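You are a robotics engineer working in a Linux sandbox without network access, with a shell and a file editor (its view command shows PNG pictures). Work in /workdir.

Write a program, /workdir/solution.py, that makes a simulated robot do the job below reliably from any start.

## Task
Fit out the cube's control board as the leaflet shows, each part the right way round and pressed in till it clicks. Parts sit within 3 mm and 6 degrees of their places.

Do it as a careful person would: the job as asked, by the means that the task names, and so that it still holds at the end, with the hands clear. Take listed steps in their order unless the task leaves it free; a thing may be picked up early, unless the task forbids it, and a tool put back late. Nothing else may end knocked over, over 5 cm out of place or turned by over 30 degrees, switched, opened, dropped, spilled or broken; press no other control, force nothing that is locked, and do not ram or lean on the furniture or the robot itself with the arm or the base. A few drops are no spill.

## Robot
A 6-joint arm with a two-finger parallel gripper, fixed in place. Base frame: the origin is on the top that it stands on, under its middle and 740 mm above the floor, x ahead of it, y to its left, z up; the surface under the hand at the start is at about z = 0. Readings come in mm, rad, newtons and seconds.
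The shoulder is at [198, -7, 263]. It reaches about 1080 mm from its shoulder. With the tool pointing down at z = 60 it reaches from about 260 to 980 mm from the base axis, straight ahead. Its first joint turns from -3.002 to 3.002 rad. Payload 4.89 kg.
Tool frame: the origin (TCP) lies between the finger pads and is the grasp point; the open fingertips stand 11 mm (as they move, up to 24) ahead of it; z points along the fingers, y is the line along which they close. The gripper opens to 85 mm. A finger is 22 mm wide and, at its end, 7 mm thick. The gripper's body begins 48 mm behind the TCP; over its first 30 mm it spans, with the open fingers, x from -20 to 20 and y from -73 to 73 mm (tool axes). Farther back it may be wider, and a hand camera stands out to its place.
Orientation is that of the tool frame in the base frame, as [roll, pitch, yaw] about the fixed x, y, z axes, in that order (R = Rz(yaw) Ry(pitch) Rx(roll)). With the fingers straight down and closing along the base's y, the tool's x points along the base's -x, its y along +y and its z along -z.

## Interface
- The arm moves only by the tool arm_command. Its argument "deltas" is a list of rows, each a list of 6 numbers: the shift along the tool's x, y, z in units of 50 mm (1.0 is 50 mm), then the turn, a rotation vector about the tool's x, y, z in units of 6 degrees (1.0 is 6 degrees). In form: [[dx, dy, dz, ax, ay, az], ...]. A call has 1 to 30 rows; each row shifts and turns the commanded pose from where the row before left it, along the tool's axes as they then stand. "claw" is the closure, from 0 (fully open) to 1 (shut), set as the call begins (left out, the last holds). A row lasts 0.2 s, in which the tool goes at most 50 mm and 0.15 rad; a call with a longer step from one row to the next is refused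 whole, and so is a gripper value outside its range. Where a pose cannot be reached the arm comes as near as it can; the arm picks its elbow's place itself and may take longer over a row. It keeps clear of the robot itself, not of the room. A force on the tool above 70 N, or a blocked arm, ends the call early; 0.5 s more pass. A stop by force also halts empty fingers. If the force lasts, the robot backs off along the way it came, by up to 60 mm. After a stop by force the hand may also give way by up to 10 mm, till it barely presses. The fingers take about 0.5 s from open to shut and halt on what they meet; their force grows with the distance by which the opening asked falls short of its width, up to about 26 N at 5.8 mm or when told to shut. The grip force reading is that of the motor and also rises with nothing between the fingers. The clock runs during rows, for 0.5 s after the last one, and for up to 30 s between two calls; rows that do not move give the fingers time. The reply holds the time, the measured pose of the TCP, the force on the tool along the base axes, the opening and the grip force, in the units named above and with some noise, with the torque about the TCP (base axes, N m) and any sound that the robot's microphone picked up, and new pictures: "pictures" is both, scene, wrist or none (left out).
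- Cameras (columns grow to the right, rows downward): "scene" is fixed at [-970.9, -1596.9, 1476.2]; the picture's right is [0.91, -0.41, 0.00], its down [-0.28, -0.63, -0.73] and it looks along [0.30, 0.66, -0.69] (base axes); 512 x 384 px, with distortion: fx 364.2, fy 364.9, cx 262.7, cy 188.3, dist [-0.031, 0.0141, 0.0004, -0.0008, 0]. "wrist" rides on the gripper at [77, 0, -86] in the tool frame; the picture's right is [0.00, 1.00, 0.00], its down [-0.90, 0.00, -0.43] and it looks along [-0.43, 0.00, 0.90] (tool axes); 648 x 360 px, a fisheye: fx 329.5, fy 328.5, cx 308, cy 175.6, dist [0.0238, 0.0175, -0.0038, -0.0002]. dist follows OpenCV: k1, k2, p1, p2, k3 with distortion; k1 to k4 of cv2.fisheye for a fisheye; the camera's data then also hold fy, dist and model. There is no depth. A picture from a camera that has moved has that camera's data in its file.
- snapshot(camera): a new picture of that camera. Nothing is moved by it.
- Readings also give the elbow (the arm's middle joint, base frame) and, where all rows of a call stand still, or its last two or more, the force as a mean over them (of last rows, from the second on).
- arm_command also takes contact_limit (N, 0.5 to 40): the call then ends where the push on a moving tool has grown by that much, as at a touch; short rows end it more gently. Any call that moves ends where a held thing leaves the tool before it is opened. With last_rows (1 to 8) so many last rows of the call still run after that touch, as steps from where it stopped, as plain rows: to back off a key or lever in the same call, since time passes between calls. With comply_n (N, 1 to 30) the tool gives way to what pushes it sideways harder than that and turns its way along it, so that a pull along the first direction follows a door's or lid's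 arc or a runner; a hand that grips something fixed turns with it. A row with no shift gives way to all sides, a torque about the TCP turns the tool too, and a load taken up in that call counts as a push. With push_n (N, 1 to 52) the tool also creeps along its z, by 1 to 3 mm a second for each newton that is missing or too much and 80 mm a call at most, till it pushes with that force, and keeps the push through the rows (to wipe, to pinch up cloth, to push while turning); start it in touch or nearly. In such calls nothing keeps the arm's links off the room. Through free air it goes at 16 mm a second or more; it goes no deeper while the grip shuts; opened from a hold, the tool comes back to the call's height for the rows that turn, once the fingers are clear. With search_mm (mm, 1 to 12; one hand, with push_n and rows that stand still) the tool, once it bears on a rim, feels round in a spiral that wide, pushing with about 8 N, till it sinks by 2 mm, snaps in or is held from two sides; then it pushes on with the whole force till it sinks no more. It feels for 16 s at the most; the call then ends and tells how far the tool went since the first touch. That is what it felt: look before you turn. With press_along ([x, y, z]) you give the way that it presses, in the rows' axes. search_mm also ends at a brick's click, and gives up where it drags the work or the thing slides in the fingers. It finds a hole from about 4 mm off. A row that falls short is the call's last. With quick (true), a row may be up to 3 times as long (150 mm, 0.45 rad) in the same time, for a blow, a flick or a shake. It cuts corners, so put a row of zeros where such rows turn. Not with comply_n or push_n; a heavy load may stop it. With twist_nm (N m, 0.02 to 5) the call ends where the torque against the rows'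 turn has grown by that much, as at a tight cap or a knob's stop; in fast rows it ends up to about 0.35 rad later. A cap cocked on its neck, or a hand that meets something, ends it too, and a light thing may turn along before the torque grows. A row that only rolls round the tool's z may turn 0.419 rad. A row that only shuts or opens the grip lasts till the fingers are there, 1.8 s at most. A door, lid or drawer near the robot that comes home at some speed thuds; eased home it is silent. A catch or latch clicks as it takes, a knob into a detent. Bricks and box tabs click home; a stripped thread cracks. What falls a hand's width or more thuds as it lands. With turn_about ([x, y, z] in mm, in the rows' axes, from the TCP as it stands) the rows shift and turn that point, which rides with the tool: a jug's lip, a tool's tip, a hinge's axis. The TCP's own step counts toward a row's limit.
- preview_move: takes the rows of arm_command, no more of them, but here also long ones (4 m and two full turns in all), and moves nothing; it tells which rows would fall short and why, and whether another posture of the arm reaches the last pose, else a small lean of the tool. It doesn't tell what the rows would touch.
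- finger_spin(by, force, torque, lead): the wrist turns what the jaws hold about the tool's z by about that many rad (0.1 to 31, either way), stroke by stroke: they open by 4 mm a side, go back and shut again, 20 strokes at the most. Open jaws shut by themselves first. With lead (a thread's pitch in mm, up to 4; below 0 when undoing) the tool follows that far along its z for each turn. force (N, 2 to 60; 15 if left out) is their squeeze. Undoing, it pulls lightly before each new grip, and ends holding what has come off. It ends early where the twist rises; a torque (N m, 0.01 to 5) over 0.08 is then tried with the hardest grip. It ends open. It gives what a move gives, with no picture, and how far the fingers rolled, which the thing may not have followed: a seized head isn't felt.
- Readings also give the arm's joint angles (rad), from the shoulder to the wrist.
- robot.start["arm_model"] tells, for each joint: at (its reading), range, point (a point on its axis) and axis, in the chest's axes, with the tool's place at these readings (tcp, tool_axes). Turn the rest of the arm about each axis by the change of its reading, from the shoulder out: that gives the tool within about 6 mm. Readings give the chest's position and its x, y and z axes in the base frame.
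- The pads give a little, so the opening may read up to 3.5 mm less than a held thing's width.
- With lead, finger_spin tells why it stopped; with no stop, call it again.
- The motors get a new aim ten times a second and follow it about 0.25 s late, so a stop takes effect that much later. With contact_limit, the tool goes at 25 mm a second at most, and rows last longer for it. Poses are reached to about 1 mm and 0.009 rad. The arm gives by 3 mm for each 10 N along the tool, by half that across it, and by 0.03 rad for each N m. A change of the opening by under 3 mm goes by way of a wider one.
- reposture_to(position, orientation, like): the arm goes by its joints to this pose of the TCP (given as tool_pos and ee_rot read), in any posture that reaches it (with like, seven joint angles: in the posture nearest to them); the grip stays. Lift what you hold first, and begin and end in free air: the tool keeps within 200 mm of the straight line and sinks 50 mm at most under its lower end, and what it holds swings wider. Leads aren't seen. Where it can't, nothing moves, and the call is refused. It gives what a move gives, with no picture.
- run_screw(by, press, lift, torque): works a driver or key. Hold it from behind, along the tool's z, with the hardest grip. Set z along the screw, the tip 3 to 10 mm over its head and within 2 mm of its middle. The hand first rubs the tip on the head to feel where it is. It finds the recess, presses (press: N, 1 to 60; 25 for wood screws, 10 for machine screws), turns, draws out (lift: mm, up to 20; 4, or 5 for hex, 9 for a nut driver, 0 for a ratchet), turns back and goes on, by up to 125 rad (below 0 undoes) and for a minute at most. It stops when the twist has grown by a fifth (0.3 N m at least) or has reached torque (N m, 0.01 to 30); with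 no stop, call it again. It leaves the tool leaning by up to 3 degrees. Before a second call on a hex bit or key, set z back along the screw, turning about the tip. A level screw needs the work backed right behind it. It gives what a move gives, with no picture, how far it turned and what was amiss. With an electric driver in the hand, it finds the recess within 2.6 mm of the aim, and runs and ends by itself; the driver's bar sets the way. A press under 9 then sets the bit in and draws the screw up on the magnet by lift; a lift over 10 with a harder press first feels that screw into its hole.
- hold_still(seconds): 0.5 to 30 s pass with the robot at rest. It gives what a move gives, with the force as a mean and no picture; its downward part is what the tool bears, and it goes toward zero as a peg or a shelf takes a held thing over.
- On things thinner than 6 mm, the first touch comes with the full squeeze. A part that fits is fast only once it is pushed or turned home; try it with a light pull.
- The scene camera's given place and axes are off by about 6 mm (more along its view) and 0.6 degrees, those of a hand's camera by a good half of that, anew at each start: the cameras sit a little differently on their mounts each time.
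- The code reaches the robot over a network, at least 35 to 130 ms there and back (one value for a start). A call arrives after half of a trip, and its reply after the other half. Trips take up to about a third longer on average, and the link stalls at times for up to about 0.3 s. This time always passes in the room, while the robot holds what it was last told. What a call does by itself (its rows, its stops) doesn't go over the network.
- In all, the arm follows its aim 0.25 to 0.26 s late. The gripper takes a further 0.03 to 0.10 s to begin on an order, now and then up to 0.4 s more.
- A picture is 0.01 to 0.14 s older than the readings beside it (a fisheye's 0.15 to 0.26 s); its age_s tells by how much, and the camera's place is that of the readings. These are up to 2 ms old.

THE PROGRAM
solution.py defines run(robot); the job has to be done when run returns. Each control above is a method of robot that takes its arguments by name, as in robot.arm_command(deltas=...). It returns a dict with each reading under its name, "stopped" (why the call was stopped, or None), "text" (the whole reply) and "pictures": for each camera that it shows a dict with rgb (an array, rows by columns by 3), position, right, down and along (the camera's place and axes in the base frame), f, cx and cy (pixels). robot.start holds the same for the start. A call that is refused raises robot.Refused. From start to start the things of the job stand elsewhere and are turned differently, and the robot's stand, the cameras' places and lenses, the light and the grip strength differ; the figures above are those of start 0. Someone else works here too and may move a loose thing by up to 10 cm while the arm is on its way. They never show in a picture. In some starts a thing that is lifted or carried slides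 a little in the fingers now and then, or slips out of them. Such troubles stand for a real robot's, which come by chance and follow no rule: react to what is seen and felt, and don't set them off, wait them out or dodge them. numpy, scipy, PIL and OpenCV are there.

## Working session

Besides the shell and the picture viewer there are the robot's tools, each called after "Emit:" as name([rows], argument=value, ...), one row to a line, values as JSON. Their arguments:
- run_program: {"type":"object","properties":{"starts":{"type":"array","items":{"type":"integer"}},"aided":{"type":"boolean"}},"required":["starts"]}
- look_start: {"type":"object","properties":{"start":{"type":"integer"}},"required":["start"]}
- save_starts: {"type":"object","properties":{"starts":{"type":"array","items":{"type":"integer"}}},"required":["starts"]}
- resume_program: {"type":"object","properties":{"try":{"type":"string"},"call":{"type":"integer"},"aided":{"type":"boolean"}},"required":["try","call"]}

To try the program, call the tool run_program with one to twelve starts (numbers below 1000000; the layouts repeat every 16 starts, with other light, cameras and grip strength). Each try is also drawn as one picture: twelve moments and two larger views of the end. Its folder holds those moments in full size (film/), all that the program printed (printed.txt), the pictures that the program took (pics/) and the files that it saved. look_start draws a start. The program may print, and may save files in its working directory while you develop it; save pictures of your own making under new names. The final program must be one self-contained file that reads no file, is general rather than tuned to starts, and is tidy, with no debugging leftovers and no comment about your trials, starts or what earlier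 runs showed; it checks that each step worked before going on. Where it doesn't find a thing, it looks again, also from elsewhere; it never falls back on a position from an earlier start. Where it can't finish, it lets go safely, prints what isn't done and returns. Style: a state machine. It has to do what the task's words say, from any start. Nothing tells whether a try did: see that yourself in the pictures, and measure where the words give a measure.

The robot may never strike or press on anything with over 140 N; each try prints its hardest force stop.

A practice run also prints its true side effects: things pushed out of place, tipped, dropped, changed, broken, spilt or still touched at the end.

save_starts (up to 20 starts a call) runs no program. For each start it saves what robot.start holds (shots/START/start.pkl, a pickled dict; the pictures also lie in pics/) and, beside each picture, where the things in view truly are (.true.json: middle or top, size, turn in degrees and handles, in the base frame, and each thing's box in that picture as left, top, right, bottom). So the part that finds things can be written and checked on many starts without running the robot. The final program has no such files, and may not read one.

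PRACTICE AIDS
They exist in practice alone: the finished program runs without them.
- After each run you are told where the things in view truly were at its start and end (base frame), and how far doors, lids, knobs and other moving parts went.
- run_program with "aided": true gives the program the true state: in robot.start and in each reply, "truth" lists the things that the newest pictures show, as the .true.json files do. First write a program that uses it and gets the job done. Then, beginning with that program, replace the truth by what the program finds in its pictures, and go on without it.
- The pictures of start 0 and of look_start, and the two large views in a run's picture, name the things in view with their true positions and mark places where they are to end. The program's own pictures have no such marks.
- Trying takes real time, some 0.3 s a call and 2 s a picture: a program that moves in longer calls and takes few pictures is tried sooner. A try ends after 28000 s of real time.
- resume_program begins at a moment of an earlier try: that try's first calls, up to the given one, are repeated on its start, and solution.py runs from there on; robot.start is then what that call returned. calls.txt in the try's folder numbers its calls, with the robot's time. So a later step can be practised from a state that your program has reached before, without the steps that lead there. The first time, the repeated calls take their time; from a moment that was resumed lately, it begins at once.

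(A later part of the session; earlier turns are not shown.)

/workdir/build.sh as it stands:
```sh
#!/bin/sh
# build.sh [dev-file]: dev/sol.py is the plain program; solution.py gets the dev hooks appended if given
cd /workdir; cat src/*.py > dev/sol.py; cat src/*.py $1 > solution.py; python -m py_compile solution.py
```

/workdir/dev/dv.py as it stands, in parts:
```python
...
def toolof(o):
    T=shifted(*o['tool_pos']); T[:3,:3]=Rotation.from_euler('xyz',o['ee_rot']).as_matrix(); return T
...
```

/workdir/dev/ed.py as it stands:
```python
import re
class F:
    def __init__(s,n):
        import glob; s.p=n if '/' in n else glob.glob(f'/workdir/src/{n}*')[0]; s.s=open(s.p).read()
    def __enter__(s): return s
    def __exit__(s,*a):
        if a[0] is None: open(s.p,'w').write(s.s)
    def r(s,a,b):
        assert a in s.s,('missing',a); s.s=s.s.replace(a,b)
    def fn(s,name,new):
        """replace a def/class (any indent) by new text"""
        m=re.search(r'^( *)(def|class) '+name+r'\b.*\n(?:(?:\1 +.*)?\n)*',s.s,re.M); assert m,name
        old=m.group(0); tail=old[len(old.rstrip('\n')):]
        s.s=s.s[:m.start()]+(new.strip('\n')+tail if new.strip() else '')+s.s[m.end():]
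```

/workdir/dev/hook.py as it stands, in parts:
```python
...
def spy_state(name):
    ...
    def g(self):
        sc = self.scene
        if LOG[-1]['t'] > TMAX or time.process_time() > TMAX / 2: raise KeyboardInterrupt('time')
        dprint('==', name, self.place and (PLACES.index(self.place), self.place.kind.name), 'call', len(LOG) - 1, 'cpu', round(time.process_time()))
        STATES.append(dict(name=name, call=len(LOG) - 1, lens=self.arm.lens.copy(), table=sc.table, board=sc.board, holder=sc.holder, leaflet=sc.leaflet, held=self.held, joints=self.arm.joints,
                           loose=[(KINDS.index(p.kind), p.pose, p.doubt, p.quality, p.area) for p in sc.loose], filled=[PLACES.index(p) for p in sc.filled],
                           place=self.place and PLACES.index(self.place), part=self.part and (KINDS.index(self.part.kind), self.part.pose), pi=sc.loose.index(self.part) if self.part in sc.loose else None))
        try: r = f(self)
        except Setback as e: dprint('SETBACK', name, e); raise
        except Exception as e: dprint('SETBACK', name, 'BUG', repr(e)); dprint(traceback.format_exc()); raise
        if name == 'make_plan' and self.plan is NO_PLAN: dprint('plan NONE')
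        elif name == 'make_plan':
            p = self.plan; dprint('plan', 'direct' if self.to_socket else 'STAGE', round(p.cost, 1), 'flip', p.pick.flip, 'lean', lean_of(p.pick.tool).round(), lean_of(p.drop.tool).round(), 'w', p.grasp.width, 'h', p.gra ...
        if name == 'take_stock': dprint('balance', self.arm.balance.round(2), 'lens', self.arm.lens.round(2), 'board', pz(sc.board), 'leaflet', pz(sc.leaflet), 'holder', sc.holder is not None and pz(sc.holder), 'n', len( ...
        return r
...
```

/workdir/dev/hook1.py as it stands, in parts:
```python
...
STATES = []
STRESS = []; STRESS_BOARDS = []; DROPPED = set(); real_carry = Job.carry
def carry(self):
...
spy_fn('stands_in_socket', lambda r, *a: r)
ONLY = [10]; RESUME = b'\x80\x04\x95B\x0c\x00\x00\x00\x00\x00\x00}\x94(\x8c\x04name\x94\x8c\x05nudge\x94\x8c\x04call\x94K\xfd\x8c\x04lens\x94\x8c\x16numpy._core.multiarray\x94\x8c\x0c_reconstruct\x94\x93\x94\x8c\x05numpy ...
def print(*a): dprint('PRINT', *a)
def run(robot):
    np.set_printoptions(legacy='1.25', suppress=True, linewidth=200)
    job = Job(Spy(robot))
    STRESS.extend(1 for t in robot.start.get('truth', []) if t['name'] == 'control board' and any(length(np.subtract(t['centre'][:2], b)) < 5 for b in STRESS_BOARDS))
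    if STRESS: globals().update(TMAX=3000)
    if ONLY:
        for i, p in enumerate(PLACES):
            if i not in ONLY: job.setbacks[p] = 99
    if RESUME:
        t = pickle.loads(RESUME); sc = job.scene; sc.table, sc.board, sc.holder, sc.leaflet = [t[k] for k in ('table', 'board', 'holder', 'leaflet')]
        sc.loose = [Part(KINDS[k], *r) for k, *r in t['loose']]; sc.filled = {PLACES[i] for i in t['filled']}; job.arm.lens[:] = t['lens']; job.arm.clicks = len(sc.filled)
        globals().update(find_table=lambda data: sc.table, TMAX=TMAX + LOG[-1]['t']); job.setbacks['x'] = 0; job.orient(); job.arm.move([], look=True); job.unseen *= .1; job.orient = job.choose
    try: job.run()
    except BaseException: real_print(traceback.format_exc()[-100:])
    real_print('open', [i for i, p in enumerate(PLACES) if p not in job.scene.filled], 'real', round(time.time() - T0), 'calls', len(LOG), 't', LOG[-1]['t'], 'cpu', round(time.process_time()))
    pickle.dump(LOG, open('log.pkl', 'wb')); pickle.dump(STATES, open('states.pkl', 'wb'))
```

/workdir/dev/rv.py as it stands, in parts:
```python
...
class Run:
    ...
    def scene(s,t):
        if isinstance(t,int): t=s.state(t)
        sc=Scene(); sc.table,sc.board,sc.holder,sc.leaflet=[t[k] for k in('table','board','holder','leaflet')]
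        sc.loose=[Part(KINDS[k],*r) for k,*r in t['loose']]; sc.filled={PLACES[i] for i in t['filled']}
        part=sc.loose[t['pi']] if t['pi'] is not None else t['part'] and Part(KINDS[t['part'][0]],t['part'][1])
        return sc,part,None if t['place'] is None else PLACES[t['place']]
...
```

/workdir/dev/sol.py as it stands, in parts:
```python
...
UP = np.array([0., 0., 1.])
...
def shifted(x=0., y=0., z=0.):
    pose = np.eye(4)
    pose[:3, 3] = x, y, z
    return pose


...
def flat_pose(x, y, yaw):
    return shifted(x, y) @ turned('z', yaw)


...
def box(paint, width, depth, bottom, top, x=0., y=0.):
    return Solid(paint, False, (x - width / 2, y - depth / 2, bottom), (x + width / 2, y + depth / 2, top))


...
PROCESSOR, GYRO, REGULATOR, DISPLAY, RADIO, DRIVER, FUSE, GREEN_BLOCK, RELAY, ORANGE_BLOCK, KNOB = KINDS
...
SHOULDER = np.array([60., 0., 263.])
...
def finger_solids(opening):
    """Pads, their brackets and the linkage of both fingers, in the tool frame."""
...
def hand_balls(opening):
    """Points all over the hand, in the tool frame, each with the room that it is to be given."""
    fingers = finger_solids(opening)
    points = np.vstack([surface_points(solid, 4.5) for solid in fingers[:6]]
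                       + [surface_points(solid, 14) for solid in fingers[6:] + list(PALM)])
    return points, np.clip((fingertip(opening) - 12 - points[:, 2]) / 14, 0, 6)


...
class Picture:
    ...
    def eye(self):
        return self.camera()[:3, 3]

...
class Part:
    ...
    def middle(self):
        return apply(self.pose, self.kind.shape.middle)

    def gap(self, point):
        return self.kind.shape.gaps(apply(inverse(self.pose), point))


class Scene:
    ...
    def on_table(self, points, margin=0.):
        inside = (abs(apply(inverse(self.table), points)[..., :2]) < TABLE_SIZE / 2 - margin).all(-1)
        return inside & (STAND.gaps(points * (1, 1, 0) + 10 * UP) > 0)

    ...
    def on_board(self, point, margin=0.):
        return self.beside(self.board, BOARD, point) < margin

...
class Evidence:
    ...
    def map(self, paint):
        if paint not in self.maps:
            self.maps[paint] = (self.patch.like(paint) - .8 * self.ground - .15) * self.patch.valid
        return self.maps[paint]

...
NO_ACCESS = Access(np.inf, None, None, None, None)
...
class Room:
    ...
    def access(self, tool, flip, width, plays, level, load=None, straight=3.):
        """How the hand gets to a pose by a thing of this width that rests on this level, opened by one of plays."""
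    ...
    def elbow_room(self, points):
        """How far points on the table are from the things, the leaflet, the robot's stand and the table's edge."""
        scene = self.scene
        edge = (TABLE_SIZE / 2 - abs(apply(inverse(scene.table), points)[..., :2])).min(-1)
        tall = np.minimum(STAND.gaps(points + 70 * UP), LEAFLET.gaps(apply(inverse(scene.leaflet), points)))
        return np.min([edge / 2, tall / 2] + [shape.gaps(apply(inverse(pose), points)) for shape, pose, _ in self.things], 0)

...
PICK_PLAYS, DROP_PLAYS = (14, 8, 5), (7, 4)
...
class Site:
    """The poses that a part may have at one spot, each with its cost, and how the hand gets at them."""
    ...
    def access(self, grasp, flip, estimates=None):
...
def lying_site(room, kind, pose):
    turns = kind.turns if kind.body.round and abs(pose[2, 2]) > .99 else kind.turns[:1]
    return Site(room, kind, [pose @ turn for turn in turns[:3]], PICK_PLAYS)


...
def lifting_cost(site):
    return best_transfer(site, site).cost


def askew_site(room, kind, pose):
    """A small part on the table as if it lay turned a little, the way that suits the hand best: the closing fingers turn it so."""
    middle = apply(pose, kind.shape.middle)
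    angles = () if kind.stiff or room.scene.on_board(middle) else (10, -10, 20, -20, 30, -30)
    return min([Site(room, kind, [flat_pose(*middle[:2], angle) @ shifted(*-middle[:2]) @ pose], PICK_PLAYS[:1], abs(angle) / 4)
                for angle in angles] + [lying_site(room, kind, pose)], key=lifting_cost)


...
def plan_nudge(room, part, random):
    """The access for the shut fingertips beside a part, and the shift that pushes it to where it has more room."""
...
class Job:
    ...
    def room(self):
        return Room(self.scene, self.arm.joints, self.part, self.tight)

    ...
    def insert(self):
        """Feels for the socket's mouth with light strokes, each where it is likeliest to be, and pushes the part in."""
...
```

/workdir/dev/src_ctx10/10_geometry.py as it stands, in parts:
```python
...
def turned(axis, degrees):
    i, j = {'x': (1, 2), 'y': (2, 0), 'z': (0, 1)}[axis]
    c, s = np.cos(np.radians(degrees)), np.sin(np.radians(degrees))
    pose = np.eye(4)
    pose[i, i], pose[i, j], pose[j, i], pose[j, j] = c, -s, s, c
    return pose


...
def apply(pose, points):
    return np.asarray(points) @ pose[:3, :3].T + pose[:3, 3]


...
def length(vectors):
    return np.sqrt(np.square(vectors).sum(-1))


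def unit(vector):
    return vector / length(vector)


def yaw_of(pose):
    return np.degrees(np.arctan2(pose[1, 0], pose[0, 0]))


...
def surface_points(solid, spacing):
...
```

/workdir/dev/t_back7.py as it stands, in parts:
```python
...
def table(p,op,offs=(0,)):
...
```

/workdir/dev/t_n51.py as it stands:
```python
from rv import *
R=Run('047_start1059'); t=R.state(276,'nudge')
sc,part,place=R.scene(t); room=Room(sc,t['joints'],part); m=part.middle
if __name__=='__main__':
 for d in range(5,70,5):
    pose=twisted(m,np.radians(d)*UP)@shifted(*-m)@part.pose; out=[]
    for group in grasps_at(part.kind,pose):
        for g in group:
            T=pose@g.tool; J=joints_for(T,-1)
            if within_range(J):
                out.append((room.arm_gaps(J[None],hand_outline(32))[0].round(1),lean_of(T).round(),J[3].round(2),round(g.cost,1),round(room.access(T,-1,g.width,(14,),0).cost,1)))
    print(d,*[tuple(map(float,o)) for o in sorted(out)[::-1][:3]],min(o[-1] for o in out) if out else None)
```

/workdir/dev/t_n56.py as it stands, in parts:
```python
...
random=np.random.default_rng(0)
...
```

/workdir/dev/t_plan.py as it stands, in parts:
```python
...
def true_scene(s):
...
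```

```bash
cd /workdir; grep -v "== choose\|== make_room\|PRINT\|== recover" runs/051_start1059/dev.txt | sed -n '/== make_plan (10, .fuse.) call 90/,$p' | sed 's/(10, .fuse.) //' | cut -c1-170 | head -100
```

```text
== make_plan call 90 cpu 241
plan STAGE 25.1 flip -1 lean 50.0 50.0 w 18.4 h 0.0 open 32.4 32.4 way 4 3
== pick call 90 cpu 242
    91 1328.3 22  [-186.9, -130.7, 76.0] [0.14, -0.01, -0.09] w 32.5 PIC   
   locate_part ([-144.0, -169.3, 2.1], 67.6, 'tilt', 86, 'q', 0.74, 2)
    92 1331.6 10 L6 [-187.7, -131.4, 28.6] [-0.4, -0.6, 0.3] w 32.5    
    93 1333.9 9 L6 [-152.5, -158.5, 26.8] [0.2, 0.3, 0.3] w 32.5    
    94 1336.3 9 L2 [-152.4, -158.5, 23.6] [-0.5, 0.4, -0.3] w 32.5  stopped in row 9:  
    95 1337.0 1  [-152.4, -158.5, 23.6] [1.1, -0.4, -0.1] w 32.5    
    96 1338.2 2  [-152.4, -158.5, 24.1] [0.04, 0.42, 0.68] w 0.0    
SETBACK pick the fingers did not close on the part
    97 1340.3 7  [-186.9, -130.8, 75.9] [-0.3, 0.6, 0.6] w 0.0    
== look call 97 cpu 243
    98 1345.6 21  [-191.8, -99.9, 148.3] [0.36, 0.23, 0.07] w 85.3 PIC   
   locate_part ([-154.1, -196.0, 9.2], 117.8, 'tilt', 89, 'q', 0.12, 1)
SETBACK look the fuse is not where it was seen
== look call 98 cpu 244
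    99 1348.6 8  [-215.3, -113.1, 135.7] [0.16, -0.3, 0.45] w 85.3 PIC   
   locate_part ([-156.2, -196.9, 2.1], 1.4, 'tilt', 86, 'q', 0.29, 1)
== look call 99 cpu 245
    100 1351.0 6  [-218.4, -95.9, 121.9] [-0.12, 0.05, -0.11] w 85.3 PIC   
   locate_part ([-156.4, -197.3, 2.1], 0.9, 'tilt', 86, 'q', 0.68, 2)
== make_plan call 100 cpu 245
plan STAGE 12.7 flip -1 lean 45.0 45.0 w 18.4 h 0.0 open 32.4 32.4 way 4 3
== pick call 100 cpu 247
    101 1354.2 2  [-218.4, -95.9, 121.8] [0.26, 0.17, -0.07] w 32.1    
    102 1363.9 28  [110.2, 277.0, 106.8] [0.2, 0.8, -0.1] w 32.1    
    103 1370.1 28  [268.1, -187.2, 95.6] [0.4, -0.5, -0.2] w 32.1    
    104 1375.7 25  [-160.3, -231.3, 74.9] [-0.3, 0.0, -0.9] w 32.1    
    105 1376.6 2  [-160.3, -231.3, 74.8] [-0.02, 0.12, -0.02] w 32.1 PIC   
   locate_part ([-156.2, -197.3, 2.1], 1.0, 'tilt', 86, 'q', 0.71, 3)
    106 1380.3 10 L6 [-158.8, -230.6, 29.4] [-0.2, 0.6, 0.5] w 32.1    
    107 1381.8 5 L6 [-156.2, -206.2, 29.1] [0.6, 0.0, 0.5] w 32.1    
    108 1384.3 11 L2 [-155.9, -206.5, 24.2] [0.0, -0.4, 0.6] w 32.1  stopped in row 10  
    109 1385.2 1  [-155.9, -206.5, 24.7] [-0.5, 0.1, -0.3] w 32.1    
    110 1386.3 2  [-156.0, -206.4, 24.9] [0.05, -0.22, 0.72] w 18.4    
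== lift call 110 cpu 252
    111 1388.1 6  [-159.9, -231.0, 75.2] [-0.7, -0.6, 0.1] w 18.4    
== set_down call 111 cpu 252
    112 1399.9 28  [192.5, -363.5, 96.1] [-0.6, -0.2, 0.1] w 18.4    
    113 1406.0 28  [461.5, -360.3, 78.5] [0.1, 0.6, 0.1] w 18.4    
    114 1409.2 13  [586.2, -157.8, 76.8] [-0.1, 0.1, -1.1] w 18.4    
    115 1410.1 2  [586.1, -158.0, 77.0] [0.28, 0.03, 0.01] w 18.4    
    116 1412.5 9 L6 [585.7, -160.0, 33.3] [-0.2, 0.3, 0.0] w 18.4    
    117 1416.4 23 L2 [585.9, -160.0, 25.0] [0.6, -0.3, 0.3] w 18.4  stopped in row 17  
    118 1417.5 2  [585.9, -159.9, 24.9] [-0.09, -0.22, 0.12] w 32.3    
    119 1418.9 4  [585.7, -157.7, 77.1] [-0.2, 0.5, 0.5] w 32.3    
== look call 119 cpu 257
    120 1423.6 20  [601.7, -171.4, 67.5] [0.05, 0.15, 0.4] w 85.2 PIC   
   locate_part ([593.8, -164.8, 2.1], -119.6, 'tilt', 86, 'q', 0.75, 1)
== make_plan call 120 cpu 258
plan direct 6.0 flip -1 lean 55.0 31.0 w 18.4 h 0.0 open 32.4 25.4 way 3 3
== pick call 120 cpu 259
    121 1429.9 23  [578.4, -156.0, 74.3] [-0.08, -0.28, 0.14] w 32.4 PIC   
   locate_part ([593.7, -164.7, 2.1], -119.9, 'tilt', 86, 'q', 0.75, 2)
    122 1433.4 10 L6 [578.6, -156.2, 26.9] [0.5, 0.4, 0.5] w 32.4    
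    123 1436.1 11 L2 [578.8, -155.3, 22.5] [-0.7, -0.2, 0.1] w 32.4  stopped in row 11  
    124 1436.8 1  [578.6, -156.1, 22.7] [0.5, 0.1, 0.3] w 32.4    
    125 1438.0 2  [578.3, -156.0, 23.1] [-0.27, -0.13, 0.52] w 19.1    
== lift call 125 cpu 260
    126 1439.3 4  [578.6, -155.6, 74.5] [0.5, -0.2, -0.1] w 19.1    
== carry call 126 cpu 260
    127 1446.0 28  [338.6, -261.0, 82.1] [-0.5, 0.4, -0.6] w 19.1    
    128 1447.1 3  [330.1, -266.0, 81.9] [0.12, 0.07, -0.45] w 19.1 PIC   
   slide_in_hand 1.0
   track_board [0.2, 0.3, 0.0, 0.0, 0.0, -0.0]
== insert call 128 cpu 261
    129 1449.4 5 L6 [330.0, -265.6, 59.3] [1.1, -0.5, -0.2] w 19.1    
    130 1452.4 15 L8 [329.9, -266.3, 51.2] [-0.4, -0.5, -0.8] w 19.1  stopped in row 12  
== release call 130 cpu 261
    131 1453.7 2  [330.3, -266.2, 52.1] [-0.19, -0.1, -0.07] w 25.3    
    132 1455.3 5  [330.3, -265.6, 82.0] [-0.31, -0.02, -0.08] w 25.3 PIC   
   stands_in_socket False
SETBACK release the fuse does not stand in its socket
== look call 132 cpu 261
    133 1459.4 14  [331.8, -275.7, 96.4] [-0.09, -0.09, -0.04] w 85.3 PIC   
   track_board [-0.0, -0.1, 0.0, 0.0, 0.0, 0.2]
   locate_part ([328.9, -287.9, 26.7], -1.2, 'tilt', 86, 'q', 0.32, 1)
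== look call 133 cpu 263
    134 1465.6 21  [333.2, -297.2, 92.2] [-0.09, 0.04, 0.24] w 85.3 PIC   
   track_board [0.3, -0.5, 0.0, 0.0, 0.0, -0.1]
   locate_part ([330.1, -285.5, 31.9], -1.1, 'tilt', 5, 'q', 0.66, 2)
== look call 134 cpu 268
    135 1474.3 16  [321.1, -289.1, 97.4] [0.19, 0.24, -0.07] w 85.3 PIC   
   track_board [-0.1, 0.1, 0.0, 0.0, 0.0, 0.1]
   locate_part ([330.0, -285.5, 31.8], -0.9, 'tilt', 5, 'q', 0.59, 3)
== press call 135 cpu 274
    136 1481.4 2  [329.7, -284.8, 76.8] [-0.1, 0.2, 0.3] w 0.0    
    137 1482.4 2 L6 [330.5, -284.5, 70.5] [-0.4, -0.1, -0.1] w 0.0    
    138 1484.2 11 L3 [329.8, -285.4, 65.8] [-0.1, 0.6, 1.1] w 0.0  stopped in row 6:  
    139 1486.5 9 L12 [330.4, -285.8, 61.1] [0.2, -0.2, 1.2] w 0.0  stopped in row 9: snap 
    140 1487.4 2  [329.4, -284.3, 76.3] [-0.3, 0.0, -0.5] w 0.0    
== inspect None call 140 cpu 274
    141 1489.2 5  [330.7, -273.1, 130.5] [-0.29, 0.08, 0.52] w 85.2 PIC   
   track_board [-0.3, -0.1, 0.0, 0.0, 0.0, -0.1]
    142 1493.8 17  [211.5, -225.8, 128.3] [-0.12, -0.24, -0.01] w 85.2 PIC   
   track_board [0.0, 0.4, 0.0, 0.0, 0.0, -0.2]
    143 1500.7 28  [361.2, -244.2, 129.0] [-0.6, -0.2, -0.1] w 85.2    
    144 1503.0 9  [397.9, -250.1, 129.7] [0.13, 0.05, 0.49] w 85.2 PIC   
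   track_board [-0.1, -0.3, 0.0, 0.0, 0.0, 0.1]
```

```bash
cd /workdir/dev; sed -n 95,138p ../src/10_geometry.py; cat > t_push.py <<'E'
from rv import *
TIPS=np.vstack([surface_points(s,1.) for s in finger_solids(0)[:6]])
def pushed(part,tool,push,mu=.5,rho=.6,sink=0,up=0):
    points=apply(part.pose,part.kind.points); tips=apply(tool,TIPS); tips[:,2]-=tips[:,2].min()+sink
    tips=tips[tips[:,2]<points[:,2].max()+up,:2]; F=ConvexHull(tips); P=ConvexHull(points[:,:2]-part.middle[:2])
    fv,fe=tips[F.vertices],F.equations; pv,pe=P.points[P.vertices],P.equations
    c=part.middle[:2].copy(); a=0.; way=unit(push[:2]); rho=rho*part.kind.shape.radius
    for s in np.arange(0,length(push),.5):
        Rm=turned('z',np.degrees(a))[:2,:2]; V=pv@Rm.T+c; Fv=fv+s*way
        d1=(V-s*way)@fe[:,:2].T+fe[:,2]; d2=(Fv-c)@Rm@pe[:,:2].T+pe[:,2]
        i,j=d1.min(0).argmax(),d2.min(0).argmax()
        depth,n,pt=max((d1[:,i].min(),fe[i,:2],V[d1[:,i].argmin()]),(d2[:,j].min(),-Rm@pe[j,:2],Fv[d2[:,j].argmin()]),key=lambda o:o[0])
        if depth>0: continue
        r=np.array([c[1]-pt[1],pt[0]-c[0]])/rho; M=np.eye(2)+np.outer(r,r); f=np.linalg.solve(M,way); t=np.array([-n[1],n[0]])
        f=n+t*np.clip(f@t/max(f@n,1e-3),-mu,mu); f*=min(-depth/max(n@M@f,.1),1)
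        c+=f; a+=r@f/rho
    return c,np.degrees(a)
if __name__=='__main__':
  R=Run('051_start1059'); D=[]
  N=[t for t in R.S if t['name'] in('nudge','pick')]
  for a,b in zip(N,N[1:]):
    if a['name']!='nudge': continue
    p=R.scene(a)[1]; q=R.scene(b)[1]; I=[i for i in range(a['call']+1,b['call']+1) if R.L[i]['args'].get('contact_limit')==8]
    T0,T1=toolof(R.L[I[0]-1]),toolof(R.L[I[-1]]); D.append((p,T0,(T1-T0)[:3,3]*(1,1,0),q.middle[:2],yaw_of(q.pose)-yaw_of(p.pose)))
  T0=toolof(Run('047_start1059').L[276]); T0[:3,3]=-155,-178.8,20.2; D.append((D[0][0],T0,np.array([9,-53.3,0]),np.array([-125,-207]),22))
  for p,T0,push,c,a in D:
    print('true',(c-p.middle[:2]).round(),round(a),push.round())
    for sink in (0,2): print('    ',sink,*[f'{(r[0]-p.middle[:2]).round()} {r[1]:.0f} |' for mu in (0.2,.5,.8,1.2) for r in [pushed(p,T0,push,mu,sink=sink)]])
E
python t_push.py
```

```text
def blur(image, sigma):
    return cv2.GaussianBlur(image, (0, 0), sigma)


POINTING_DOWN = turned('y', 180)
CORNERS = np.array(list(itertools.product((0, 1), repeat=3)))
Solid = namedtuple('Solid', 'paint round low high')


def box(paint, width, depth, bottom, top, x=0., y=0.):
    return Solid(paint, False, (x - width / 2, y - depth / 2, bottom), (x + width / 2, y + depth / 2, top))


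def rod(paint, diameter, bottom, top, x=0., y=0.):
    return box(paint, diameter, diameter, bottom, top, x, y)._replace(round=True)


def surface_points(solid, spacing):
    axes = [np.linspace(-1, 1, int(np.ceil((b - a) / spacing)) + 1) for a, b in zip(solid.low, solid.high)]
    points = np.stack(np.meshgrid(*axes), -1).reshape(-1, 3)
    points = points[(abs(points) == 1).any(1)]
    if solid.round:
        points[:, :2] /= np.maximum(length(points[:, :2]), 1)[:, None]
    return solid.low + (points + 1) / 2 * np.subtract(solid.high, solid.low)


class Shape:
    """A thing made of boxes and upright rods, in its own frame."""

    def __init__(self, *solids):
        self.solids = solids
        self.low = np.array([s.low for s in solids], float)
        self.high = np.array([s.high for s in solids], float)
        self.corners = self.low[:, None] + CORNERS * (self.high - self.low)[:, None]
        self.middle = (self.low.min(0) + self.high.max(0)) / 2
        self.radius = length(self.corners - self.middle).max()
        self.round = np.array([s.round for s in solids])

    def gaps(self, points):
        """The distance of each point from the shape; below 0 inside it."""
        offsets, half = abs(points[..., None, :] - (self.low + self.high) / 2), (self.high - self.low) / 2
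        if self.round.any():
            offsets[..., self.round, 0], offsets[..., self.round, 1] = length(offsets[..., self.round, :2]), 0
        return (length(np.maximum(offsets - half, 0)) + np.minimum((offsets - half).max(-1), 0)).min(-1)
true [-5.  9.] -42 [-55.  31.   0.]
     0 [-4. 13.] -53 | [-8. 14.] -64 | [-11.  16.] -70 | [-14.  17.] -75 |
     2 [-6. 16.] -57 | [-13.  19.] -63 | [-20.  23.] -69 | [-37.  37.] -133 |
true [-2.  2.] -4 [-58.  21.  -0.]
     0 [-4. 12.] -6 | [-9. 13.] -11 | [-15.  15.] -18 | [-30.  26.] -94 |
     2 [-5. 15.] -7 | [-11.  16.] -12 | [-19.  19.] -18 | [-34.  27.] -107 |
true [1. 3.] -19 [-47.  41.   0.]
     0 [1. 6.] -21 | [-1.  6.] -28 | [-3.  7.] -35 | [-5.  9.] -42 |
     2 [1. 6.] -25 | [-1.  7.] -29 | [-2.  8.] -37 | [-5. 10.] -43 |
true [-0.  3.] -3 [-47.  40.   0.]
     0 [1. 4.] -9 | [-0.  4.] -11 | [-1.  4.] -18 | [-2.  5.] -23 |
     2 [1. 4.] -10 | [-0.  5.] -14 | [-1.  6.] -21 | [-3.  7.] -23 |
true [4. 2.] -4 [-47.  40.   0.]
     0 [-46.  41.] -17 | [-44.  43.] -18 | [-44.  43.] -18 | [-44.  43.] -18 |
     2 [-49.  42.] -14 | [-46.  44.] -17 | [-46.  45.] -18 | [-46.  45.] -18 |
true [ 16. -17.] 22 [  9. -53.   0.]
     0 [14. -8.] 34 | [ 14. -14.] 43 | [ 15. -19.] 45 | [ 19. -32.] 110 |
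     2 [14. -8.] 34 | [ 14. -14.] 43 | [ 15. -20.] 46 | [ 20. -33.] 111 |
```

```bash
cd /workdir; python - <<'E'
import sys; sys.path.insert(0,'/workdir/dev')
from ed import F
with F('30') as f:
    f.r('''box('black', 66, 36, -122, -80, 64))
''','''box('black', 66, 36, -122, -80, 64))
SHUT_TIPS = np.vstack([surface_points(solid, 1.5) for solid in finger_solids(0)[:6]])
''')
with F('70') as f:
    f.r('''def possible_nudges(''','''def pushed(part, tool, push):
    """The pose in which a push of the shut fingertips leaves a part: it turns on the way, and may slip off them."""
    points, tips = apply(part.pose, part.kind.points) - part.middle, apply(tool, SHUT_TIPS) - part.middle
    hulls = ConvexHull(points[:, :2]), ConvexHull(tips[tips[:, 2] < max(points[:, 2].max(), tips[:, 2].min() + 4), :2])
    (corners, sides), (tip_corners, tip_sides) = ((hull.points[hull.vertices], hull.equations) for hull in hulls)
    way, reach, shift, angle = unit(push[:2]), .6 * part.kind.shape.radius, np.zeros(2), 0.
    for travel in np.arange(0, length(push[:2]), .7):
        turn, offset = turned('z', angle)[:2, :2], travel * way - shift
        own, others = corners @ turn.T, tip_corners + offset
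        gaps = (own - offset) @ tip_sides[:, :2].T + tip_sides[:, 2], others @ turn @ sides[:, :2].T + sides[:, 2]
        i, j = (table.min(0).argmax() for table in gaps)
        gap, normal, (x, y) = max((gaps[0][:, i].min(), tip_sides[i, :2], own[gaps[0][:, i].argmin()]),
                                  (gaps[1][:, j].min(), -turn @ sides[j, :2], others[gaps[1][:, j].argmin()]), key=lambda touch: touch[0])
        if gap < 0:
            lever, along = np.array([-y, x]) / reach, np.array([-normal[1], normal[0]])
            yielding = np.eye(2) + np.outer(lever, lever)
            sticking = np.linalg.solve(yielding, way)
            force = normal + along * np.clip(sticking @ along / max(sticking @ normal, 1e-3), -FRICTION, FRICTION)
            force *= min(-gap / max(normal @ yielding @ force, .1), 1)
            shift, angle = shift + force, angle + np.degrees(lever @ force / reach)
    return flat_pose(*part.middle[:2] + shift, angle) @ shifted(*-part.middle[:2]) @ part.pose


def possible_nudges(''')
    f.r("PAD_HALF_WIDTH = 11.\n","PAD_HALF_WIDTH, FRICTION = 11., .3\n")
    f.fn('askew_site','''def askew_site(room, kind, pose):
    """A small part on the table as if it lay turned a little, the way that suits the hand best: the closing fingers turn it so."""
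    middle = apply(pose, kind.shape.middle)
    angles = () if kind.stiff or apply(pose, kind.points)[:, 2].min() > 2 else (10, -10, 20, -20)
    return min([Site(room, kind, [flat_pose(*middle[:2], angle) @ shifted(*-middle[:2]) @ pose], PICK_PLAYS[:1], abs(angle) / 4)
                for angle in angles] + [lying_site(room, kind, pose)], key=lifting_cost)
''')
    f.r('''                middle = part.middle + far * way
                cramped = abs(length((middle - SHOULDER)[:2]) - 500) / 2 - 2 * min(room.elbow_room(middle + 5 * UP), 40) - far
                options.append((cramped + access.cost + random.normal(0, 3), access, (far + 2) * way))
''','''                push, tools = (far + 2) * way, [shifted(*error * np.cross(way, UP)) @ access.tool for error in (-1.5, 0, 1.5)]
                middles = np.array([apply(pushed(part, tool, push), part.kind.shape.middle) for tool in tools])
                cramped = abs(length((middles - SHOULDER)[:, :2]) - 500) / 2 - 2 * np.minimum(room.elbow_room(middles + 5 * UP), 40)
                options.append((np.mean(cramped - (middles - part.middle) @ way) + access.cost + random.normal(0, 3), access, push))
''')
    f.r("askew_site(room, part.kind, shifted(*push) @ part.pose))","askew_site(room, part.kind, pushed(part, access.tool, push)))")
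    f.r(" and not room.scene.on_board(part.middle):\n        source",":\n        source")
with F('90') as f:
    f.r("part.pose = shifted(*(arm.tool - access.tool)[:2, 3] * .8) @ part.pose","part.pose = pushed(part, access.tool, (arm.tool - access.tool)[:3, 3])")
E
./build.sh; cat > dev/t_n55.py <<'E'
from t_n51 import *
for seed in map(int,sys.argv[1:]):
  rng=np.random.default_rng(seed); p0=part.pose
  for k in range(3):
    t0=time.time(); a,push=plan_nudge(room,part,rng); way=unit(push)
    p=apply(a.tool,hand_balls(0)[0]); low=p[p[:,2].argmin()]
    print(round(a.cost,1),push.round(),low.round(),a.tool[:3,0],a.tool[:3,2],a.way[0].round(),round(time.time()-t0,1))
    P=[pushed(part,shifted(*e*np.cross(way,UP))@a.tool,push) for e in (-1.5,0,1.5)]
    print('   ',*[f'{apply(x,FUSE.shape.middle)[:2].round()} {yaw_of(x):.0f} {lifting_cost(askew_site(room,FUSE,x)):.0f} |' for x in P],flush=True)
    part.pose=P[1]
    if lifting_cost(askew_site(room,FUSE,P[1]))<np.inf: break
  part.pose=p0
E
cd dev; (timeout 400 python t_n55.py 0 > a.txt 2>&1 &  timeout 400 python t_n55.py 1 > b.txt 2>&1; wait); cat a.txt b.txt
```

```text
10.7 [-26.  10.   0.] [-128. -197.    3.] [-0.05  0.6   0.8 ] [-0.25  0.77 -0.59] [  4. -25.  52.] 56.9
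    [-150. -177.] 93 inf | [-151. -175.] 95 inf | [-153. -174.] 97 inf |
12.6 [-21.  58.   0.] [-146. -199.    2.] [-0.91 -0.15 -0.38] [ 0.38 -0.66 -0.64] [-32.  32.  52.] 35.1
    [-177. -123.] 148 inf | [-179. -141.] -177 16 | [-175. -151.] -167 12 |
13.6 [-12. -32.   0.] [-148. -180.    3.] [-0.56 -0.61 -0.57] [-0.16  0.75 -0.64] [  2. -45.  52.] 59.4
    [-154. -228.] 167 inf | [-145. -228.] -161 13 | [-135. -206.] 140 inf |
```

```bash
cd /workdir; python - <<'E'
import sys; sys.path.insert(0,'/workdir/dev')
from ed import F
with F('70') as f:
    f.r('''            if access.cost < np.inf and room.access(shifted(*(far + 2) * way) @ access.tool, flip, 0, (.1,), level).cost < np.inf:
''','''            if access is NO_ACCESS or part.gap(low + np.linspace(access.way[1], 0, 16)[:, None]).min() < 1:
                continue
            if room.access(shifted(*(far + 2) * way) @ access.tool, flip, 0, (.1,), level) is not NO_ACCESS:
''')
E
./build.sh; cd dev; (timeout 400 python t_n55.py 0 2 > a.txt 2>&1 &  timeout 400 python t_n55.py 1 3 > b.txt 2>&1; wait); cat a.txt b.txt; grep -l "STRESS drop" ../runs/*/dev.txt | tail -6; cat t_nudge.py
```

```text
10.7 [-26.  10.   0.] [-128. -197.    3.] [-0.05  0.6   0.8 ] [-0.25  0.77 -0.59] [  4. -25.  52.] 53.5
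    [-150. -177.] 93 inf | [-151. -175.] 95 inf | [-153. -174.] 97 inf |
7.9 [-11.  61.   0.] [-151. -193.    3.] [-0.8   0.11 -0.59] [ 0.38 -0.66 -0.64] [-32.  32.  52.] 61.2
    [-175. -134.] 174 23 | [-174. -145.] -177 17 | [-171. -151.] -175 17 |
8.4 [-16.   9.   0.] [-132. -198.    3.] [-0.05  0.6   0.8 ] [-0.25  0.77 -0.59] [  4. -25.  52.] 58.0
    [-148. -179.] 95 inf | [-149. -178.] 100 inf | [-151. -177.] 103 inf |
15.6 [-21.  58.   0.] [-152. -187.    3.] [ 0.59 -0.26  0.76] [ 0.34 -0.77 -0.53] [-61.  80.  52.] 55.7
    [-150. -149.] 44 21 | [-157. -125.] 44 16 | [-172. -113.] 97 inf |
9.5 [-17.   6.   0.] [-133. -199.    3.] [-0.05  0.6   0.8 ] [-0.25  0.77 -0.59] [  4. -25.  52.] 54.2
    [-146. -182.] 102 inf | [-147. -181.] 97 inf | [-148. -179.] 97 inf |
10.7 [-11.  61.   0.] [-147. -198.    3.] [-0.8   0.11 -0.59] [ 0.38 -0.66 -0.64] [-32.  32.  52.] 52.9
    [-167. -125.] 154 inf | [-171. -144.] 178 22 | [-169. -153.] -176 19 |
9.8 [-24.   9.   0.] [-131. -199.    2.] [-0.05  0.6   0.8 ] [-0.25  0.77 -0.59] [  4. -25.  52.] 56.3
    [-146. -181.] 96 inf | [-148. -180.] 92 inf | [-149. -178.] 93 inf |
12.8 [-11.  61.   0.] [-150. -204.    2.] [-0.91 -0.15 -0.38] [ 0.38 -0.66 -0.64] [-32.  32.  52.] 57.3
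    [-142. -143.] 32 25 | [-144. -129.] 38 24 | [-150. -120.] 66 23 |
../runs/016_start10/dev.txt
../runs/016_start4/dev.txt
../runs/027_start10/dev.txt
../runs/027_start4/dev.txt
from rv import *
R=Run('015_start4'); t=R.state(196,'make_plan'); sc,part,place=R.scene(t); rg=np.random.default_rng(int(sys.argv[1])); n=0
while n<14:
    xy=rg.uniform((-135,0),(0,80)); part.pose=sc.board@shifted(*xy,BOARD_TOP)@turned('z',rg.uniform(0,360))@FUSE.rests[0]; room=Room(sc,t['joints'],part); P=apply(part.pose,FUSE.points)+UP
    if room.things_gap(P,np.zeros(len(P)))<0: continue
    n+=1; txt=str(xy.round()); t0=time.time()
    for _ in range(3):
        c=lifting_cost(room,FUSE,part.pose)
        if c<np.inf: txt+=f' lift {c:.1f}'; break
        a,push=plan_nudge(room,part,rg); txt+=f' nudge {push}'
        if push is None: break
        part.pose=shifted(*push*.9)@part.pose
    print(txt,round(time.time()-t0),flush=True)
```

```bash
cd /workdir/dev; sed -i 's/lifting_cost(room,FUSE,part.pose)/lifting_cost(lying_site(room,FUSE,part.pose))/; s/part.pose=shifted(\*push\*.9)@part.pose/part.pose=pushed(part,a.tool,push)/; s/nudge {push}/nudge {push if push is None else push[:2].round()}/' t_nudge.py; (timeout 500 python t_nudge.py 0 > a.txt 2>&1 &  timeout 500 python t_nudge.py 1 > b.txt 2>&1; wait); grep -h nudge a.txt b.txt; wc -l a.txt b.txt; python - <<'E'
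from t_plan import *
for s in (4,10): print(true_scene(s).board[:2,3])
E
```

```text
[-49.  22.] nudge [12.  2.] lift 7.5 15
[-53.  60.] nudge [-11.  61.] lift 1.6 2
[-97.  54.] nudge [ 0. 62.] lift 1.6 14
[-106.   61.] nudge [  5. -30.] nudge [ -0. -28.] nudge None 69
[-114.   17.] nudge [-5.  3.] nudge [ 6. -1.] nudge [-6.  0.] 74
[-9. 28.] nudge [-3. 18.] lift 6.8 10
[-132.   18.] nudge [12. -2.] nudge [ 5. -3.] nudge [-6.  2.] 60
[-3. 62.] nudge [ 0. 62.] lift 1.6 2
[-49.  21.] nudge [10. -2.] nudge [-38.   0.] nudge [-6.  0.] 88
[-50.  36.] nudge [  8. -21.] nudge [38.  0.] nudge [ -0. -62.] 64
[-98.  54.] nudge [62.  0.] lift 7.2 5
[-54.  13.] nudge [ 2. -6.] nudge [  2. -10.] nudge None 78
[-7. 25.] nudge [ 0. 62.] lift 1.7 2
[-100.   42.] nudge [ 0. 62.] lift 1.6 4
[-4. 30.] nudge [-7. 37.] lift 7.1 3
[-13.  17.] nudge [  2. -12.] nudge [  2. -12.] nudge [ -0. -12.] 93
[-95.  23.] nudge [-1. -6.] nudge [-1. -6.] nudge [ -0. -14.] 79
[-123.   20.] nudge [ 5. -3.] nudge [-6.  2.] nudge [-6. -1.] 79
[-67.  48.] nudge [62.  0.] nudge [ 3. 18.] lift 4.8 21
[-14.  47.] nudge [-37.   7.] lift 7.7 2
[-70.  49.] nudge [62.  0.] nudge [ 0. 62.] lift 1.6 15
[-15.  22.] nudge [-12.  -7.] nudge [-37.   7.] nudge [ -0. -10.] 90
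[-36.  19.] nudge [-34.   0.] nudge [-6.  0.] nudge [-5. -3.] 73
[-2. 44.] nudge [-11.  61.] lift 1.6 2
  14 a.txt
  13 b.txt
  27 total
[480. 300.]
[ 330. -394.]
```

```bash
cd /workdir; python - <<'E'
import sys; sys.path.insert(0,'/workdir/dev')
from ed import F
with F('70') as f:
    f.r('''    """The pose in which a push of the shut fingertips leaves a part: it turns on the way, and may slip off them."""
    points, tips = apply(part.pose, part.kind.points) - part.middle, apply(tool, SHUT_TIPS) - part.middle
''','''    """The pose in which a push of the shut fingertips leaves a part. On the open table it turns, and may slip off them."""
    points, tips = apply(part.pose, part.kind.points) - part.middle, apply(tool, SHUT_TIPS) - part.middle
    if not part.kind.on_table(part.pose):
        return shifted(*.9 * push[:2]) @ part.pose
''')
    f.r("angles = () if kind.stiff or apply(pose, kind.points)[:, 2].min() > 2 else (10, -10, 20, -20)","angles = (10, -10, 20, -20) if kind.on_table(pose) and not kind.stiff else ()")
with F('20') as f:
    f.r('''    def resting(self, tilt):''','''    def on_table(self, pose):
        return apply(pose, self.points)[:, 2].min() < 1

    def resting(self, tilt):''')
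with F('90') as f:
    f.r("if grasp.height or apply(part.pose, part.kind.points)[:, 2].min() > 1:","if grasp.height or not part.kind.on_table(part.pose):")
E
./build.sh; cd dev; (timeout 300 python t_nudge.py 0 > a.txt 2>&1 &  timeout 300 python t_nudge.py 1 > b.txt 2>&1; wait); grep -h nudge a.txt b.txt; grep -n -A45 "^def locate_part" ../src/50*
```

```text
[-49.  22.] nudge [12.  2.] nudge [40.  0.] nudge [-7. 37.] 64
[-57.  30.] nudge [  5. -30.] nudge [ -2. -12.] nudge None 82
[-14.  19.] nudge [-2. 12.] lift 13.5 40
[-113.   21.] nudge [-6.  1.] nudge [-8.  0.] nudge [8. 1.] 87
[-97.  61.] nudge [ 0. 62.] lift 1.6 6
[-7. 25.] nudge [ 0. 62.] lift 8.8 12
[-32.  51.] nudge [-30. -11.] lift 3.7 2
[-133.   22.] nudge [14.  2.] nudge [-6.  1.] nudge [12. -7.] 48
[-91.  61.] nudge [ -5. -30.] lift 7.1 4
[-103.   48.] nudge [ -0. -14.] lift 6.9 7
[-59.  21.] nudge [-14.  -2.] nudge [-8.  0.] nudge [6. 1.] 91
[-22.  17.] nudge [-10.   2.] nudge [-40.   0.] nudge [-6.  1.] 100
476:def locate_part(scene, part, pictures):
477-    """How a part really lies, by close pictures of where it is thought to be."""
478-    kind = part.kind
479-    guesses = guess_poses(scene, kind, pictures[-1], part.middle, 12, 3, part)
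480-    if len(pictures) > 1:
481-        guesses = guess_poses(scene, kind, pictures[-2], part.middle, 12, 2, part) + guesses
482-    found = best_match(scene, kind, pictures, distinct(kind, guesses, 5, 3, 20), part)
483-    found = best_match(scene, kind, pictures, [found.pose, found.pose @ turned('z', 180)], part)
484-    if len(pictures) > 1 and not scene.lies_free(found, part):
485-        guesses = guess_tumbled(scene, part, found.middle, pictures, 5) + [found.pose, part.pose]
486-        tumbled = best_match(scene, kind, pictures, distinct(kind, guesses, 7, 2, 12), part, ANYHOW)
487-        tumbled = best_match(scene, kind, pictures, [tumbled.pose, tumbled.pose @ turned('z', 180)], part, ANYHOW)
488-        if not same_pose(kind, tumbled.pose, found.pose, 1, 5):
489-            found = tumbled
490-    lead = {RELAY: relay_lead, REGULATOR: regulator_lead}.get(kind)
491-    if lead and found.pose[2, 2] > .8 and sum(lead(found.pose, picture) for picture in pictures) < 0:
492-        found.pose = found.pose @ turned('z', 180)
493-    turns = [turned('z', yaw) for yaw in range(360)] if kind.body.round else kind.turns
494-    found.pose = min((found.pose @ turn for turn in turns), key=lambda pose: angle_between(pose, part.pose))
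495-    return found
496-
497-
498-def between_pads(kind, held):
499-    """A part's pose in the tool frame once the fingers have squared and centred it."""
500-    centre = apply(held, kind.shape.corners[0].mean(0))
501-    closing = unit(held[1, :3] * (1, 1, 0)) if kind.body.round else held[1, :3].round()
502-    return twisted(centre * (1, 0, 1), np.cross(held[:3, :3] @ closing, (0, 1, 0))) @ shifted(*-centre) @ held
503-
504-
505-def slide_in_hand(kind, held, picture):
506-    """How far a part has slid down in the fingers since it was held like this; it can't be seen from straight above."""
507-    pose = picture.tool @ held
508-    patches = [fine_patch(picture, kind.shape, pose)]
509-    slides = np.arange(0, 7.1, .5) if patches[0].axes[2, 2] > -.9 else [0]
510-    return min(slides, key=lambda slide: misfit(kind.shape, shifted(z=-slide) @ pose, patches) * (1 + .035 * slide))
511-
512-
513-def stands_in_socket(scene, place, picture):
514-    shape, expected = place.kind.shape, shifted(z=2) @ scene.seated_pose(place)
515-    patch = fine_patch(picture, shape, expected)
516-    pose = refine(shape, expected, [patch], (.5, .5, 2, 0, 0, 0))
517-    return misfit(shape, pose, [patch]) < misfit(place.kind.socket, scene.socket_pose(place), [patch])
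518-
519-
520-def still_there(scene, part, picture, within):
521-    """Whether a picture shows the part this near to where it was."""
```

```bash
cd /workdir; sed 's/STRESS_BOARDS = \[\]/STRESS_BOARDS = [(330, -394)]/; s/time.process_time() > TMAX \/ 2/time.process_time() > 900/; s/PATIENCE, LAST_PATIENCE = 12, 16; //; s/TMAX=3000/TMAX=2000/' dev/hook.py > dev/hook1.py; ./build.sh dev/hook1.py; python -m pyflakes dev/sol.py 2>&1 | head
```

```text
python3.13: No module named pyflakes
```

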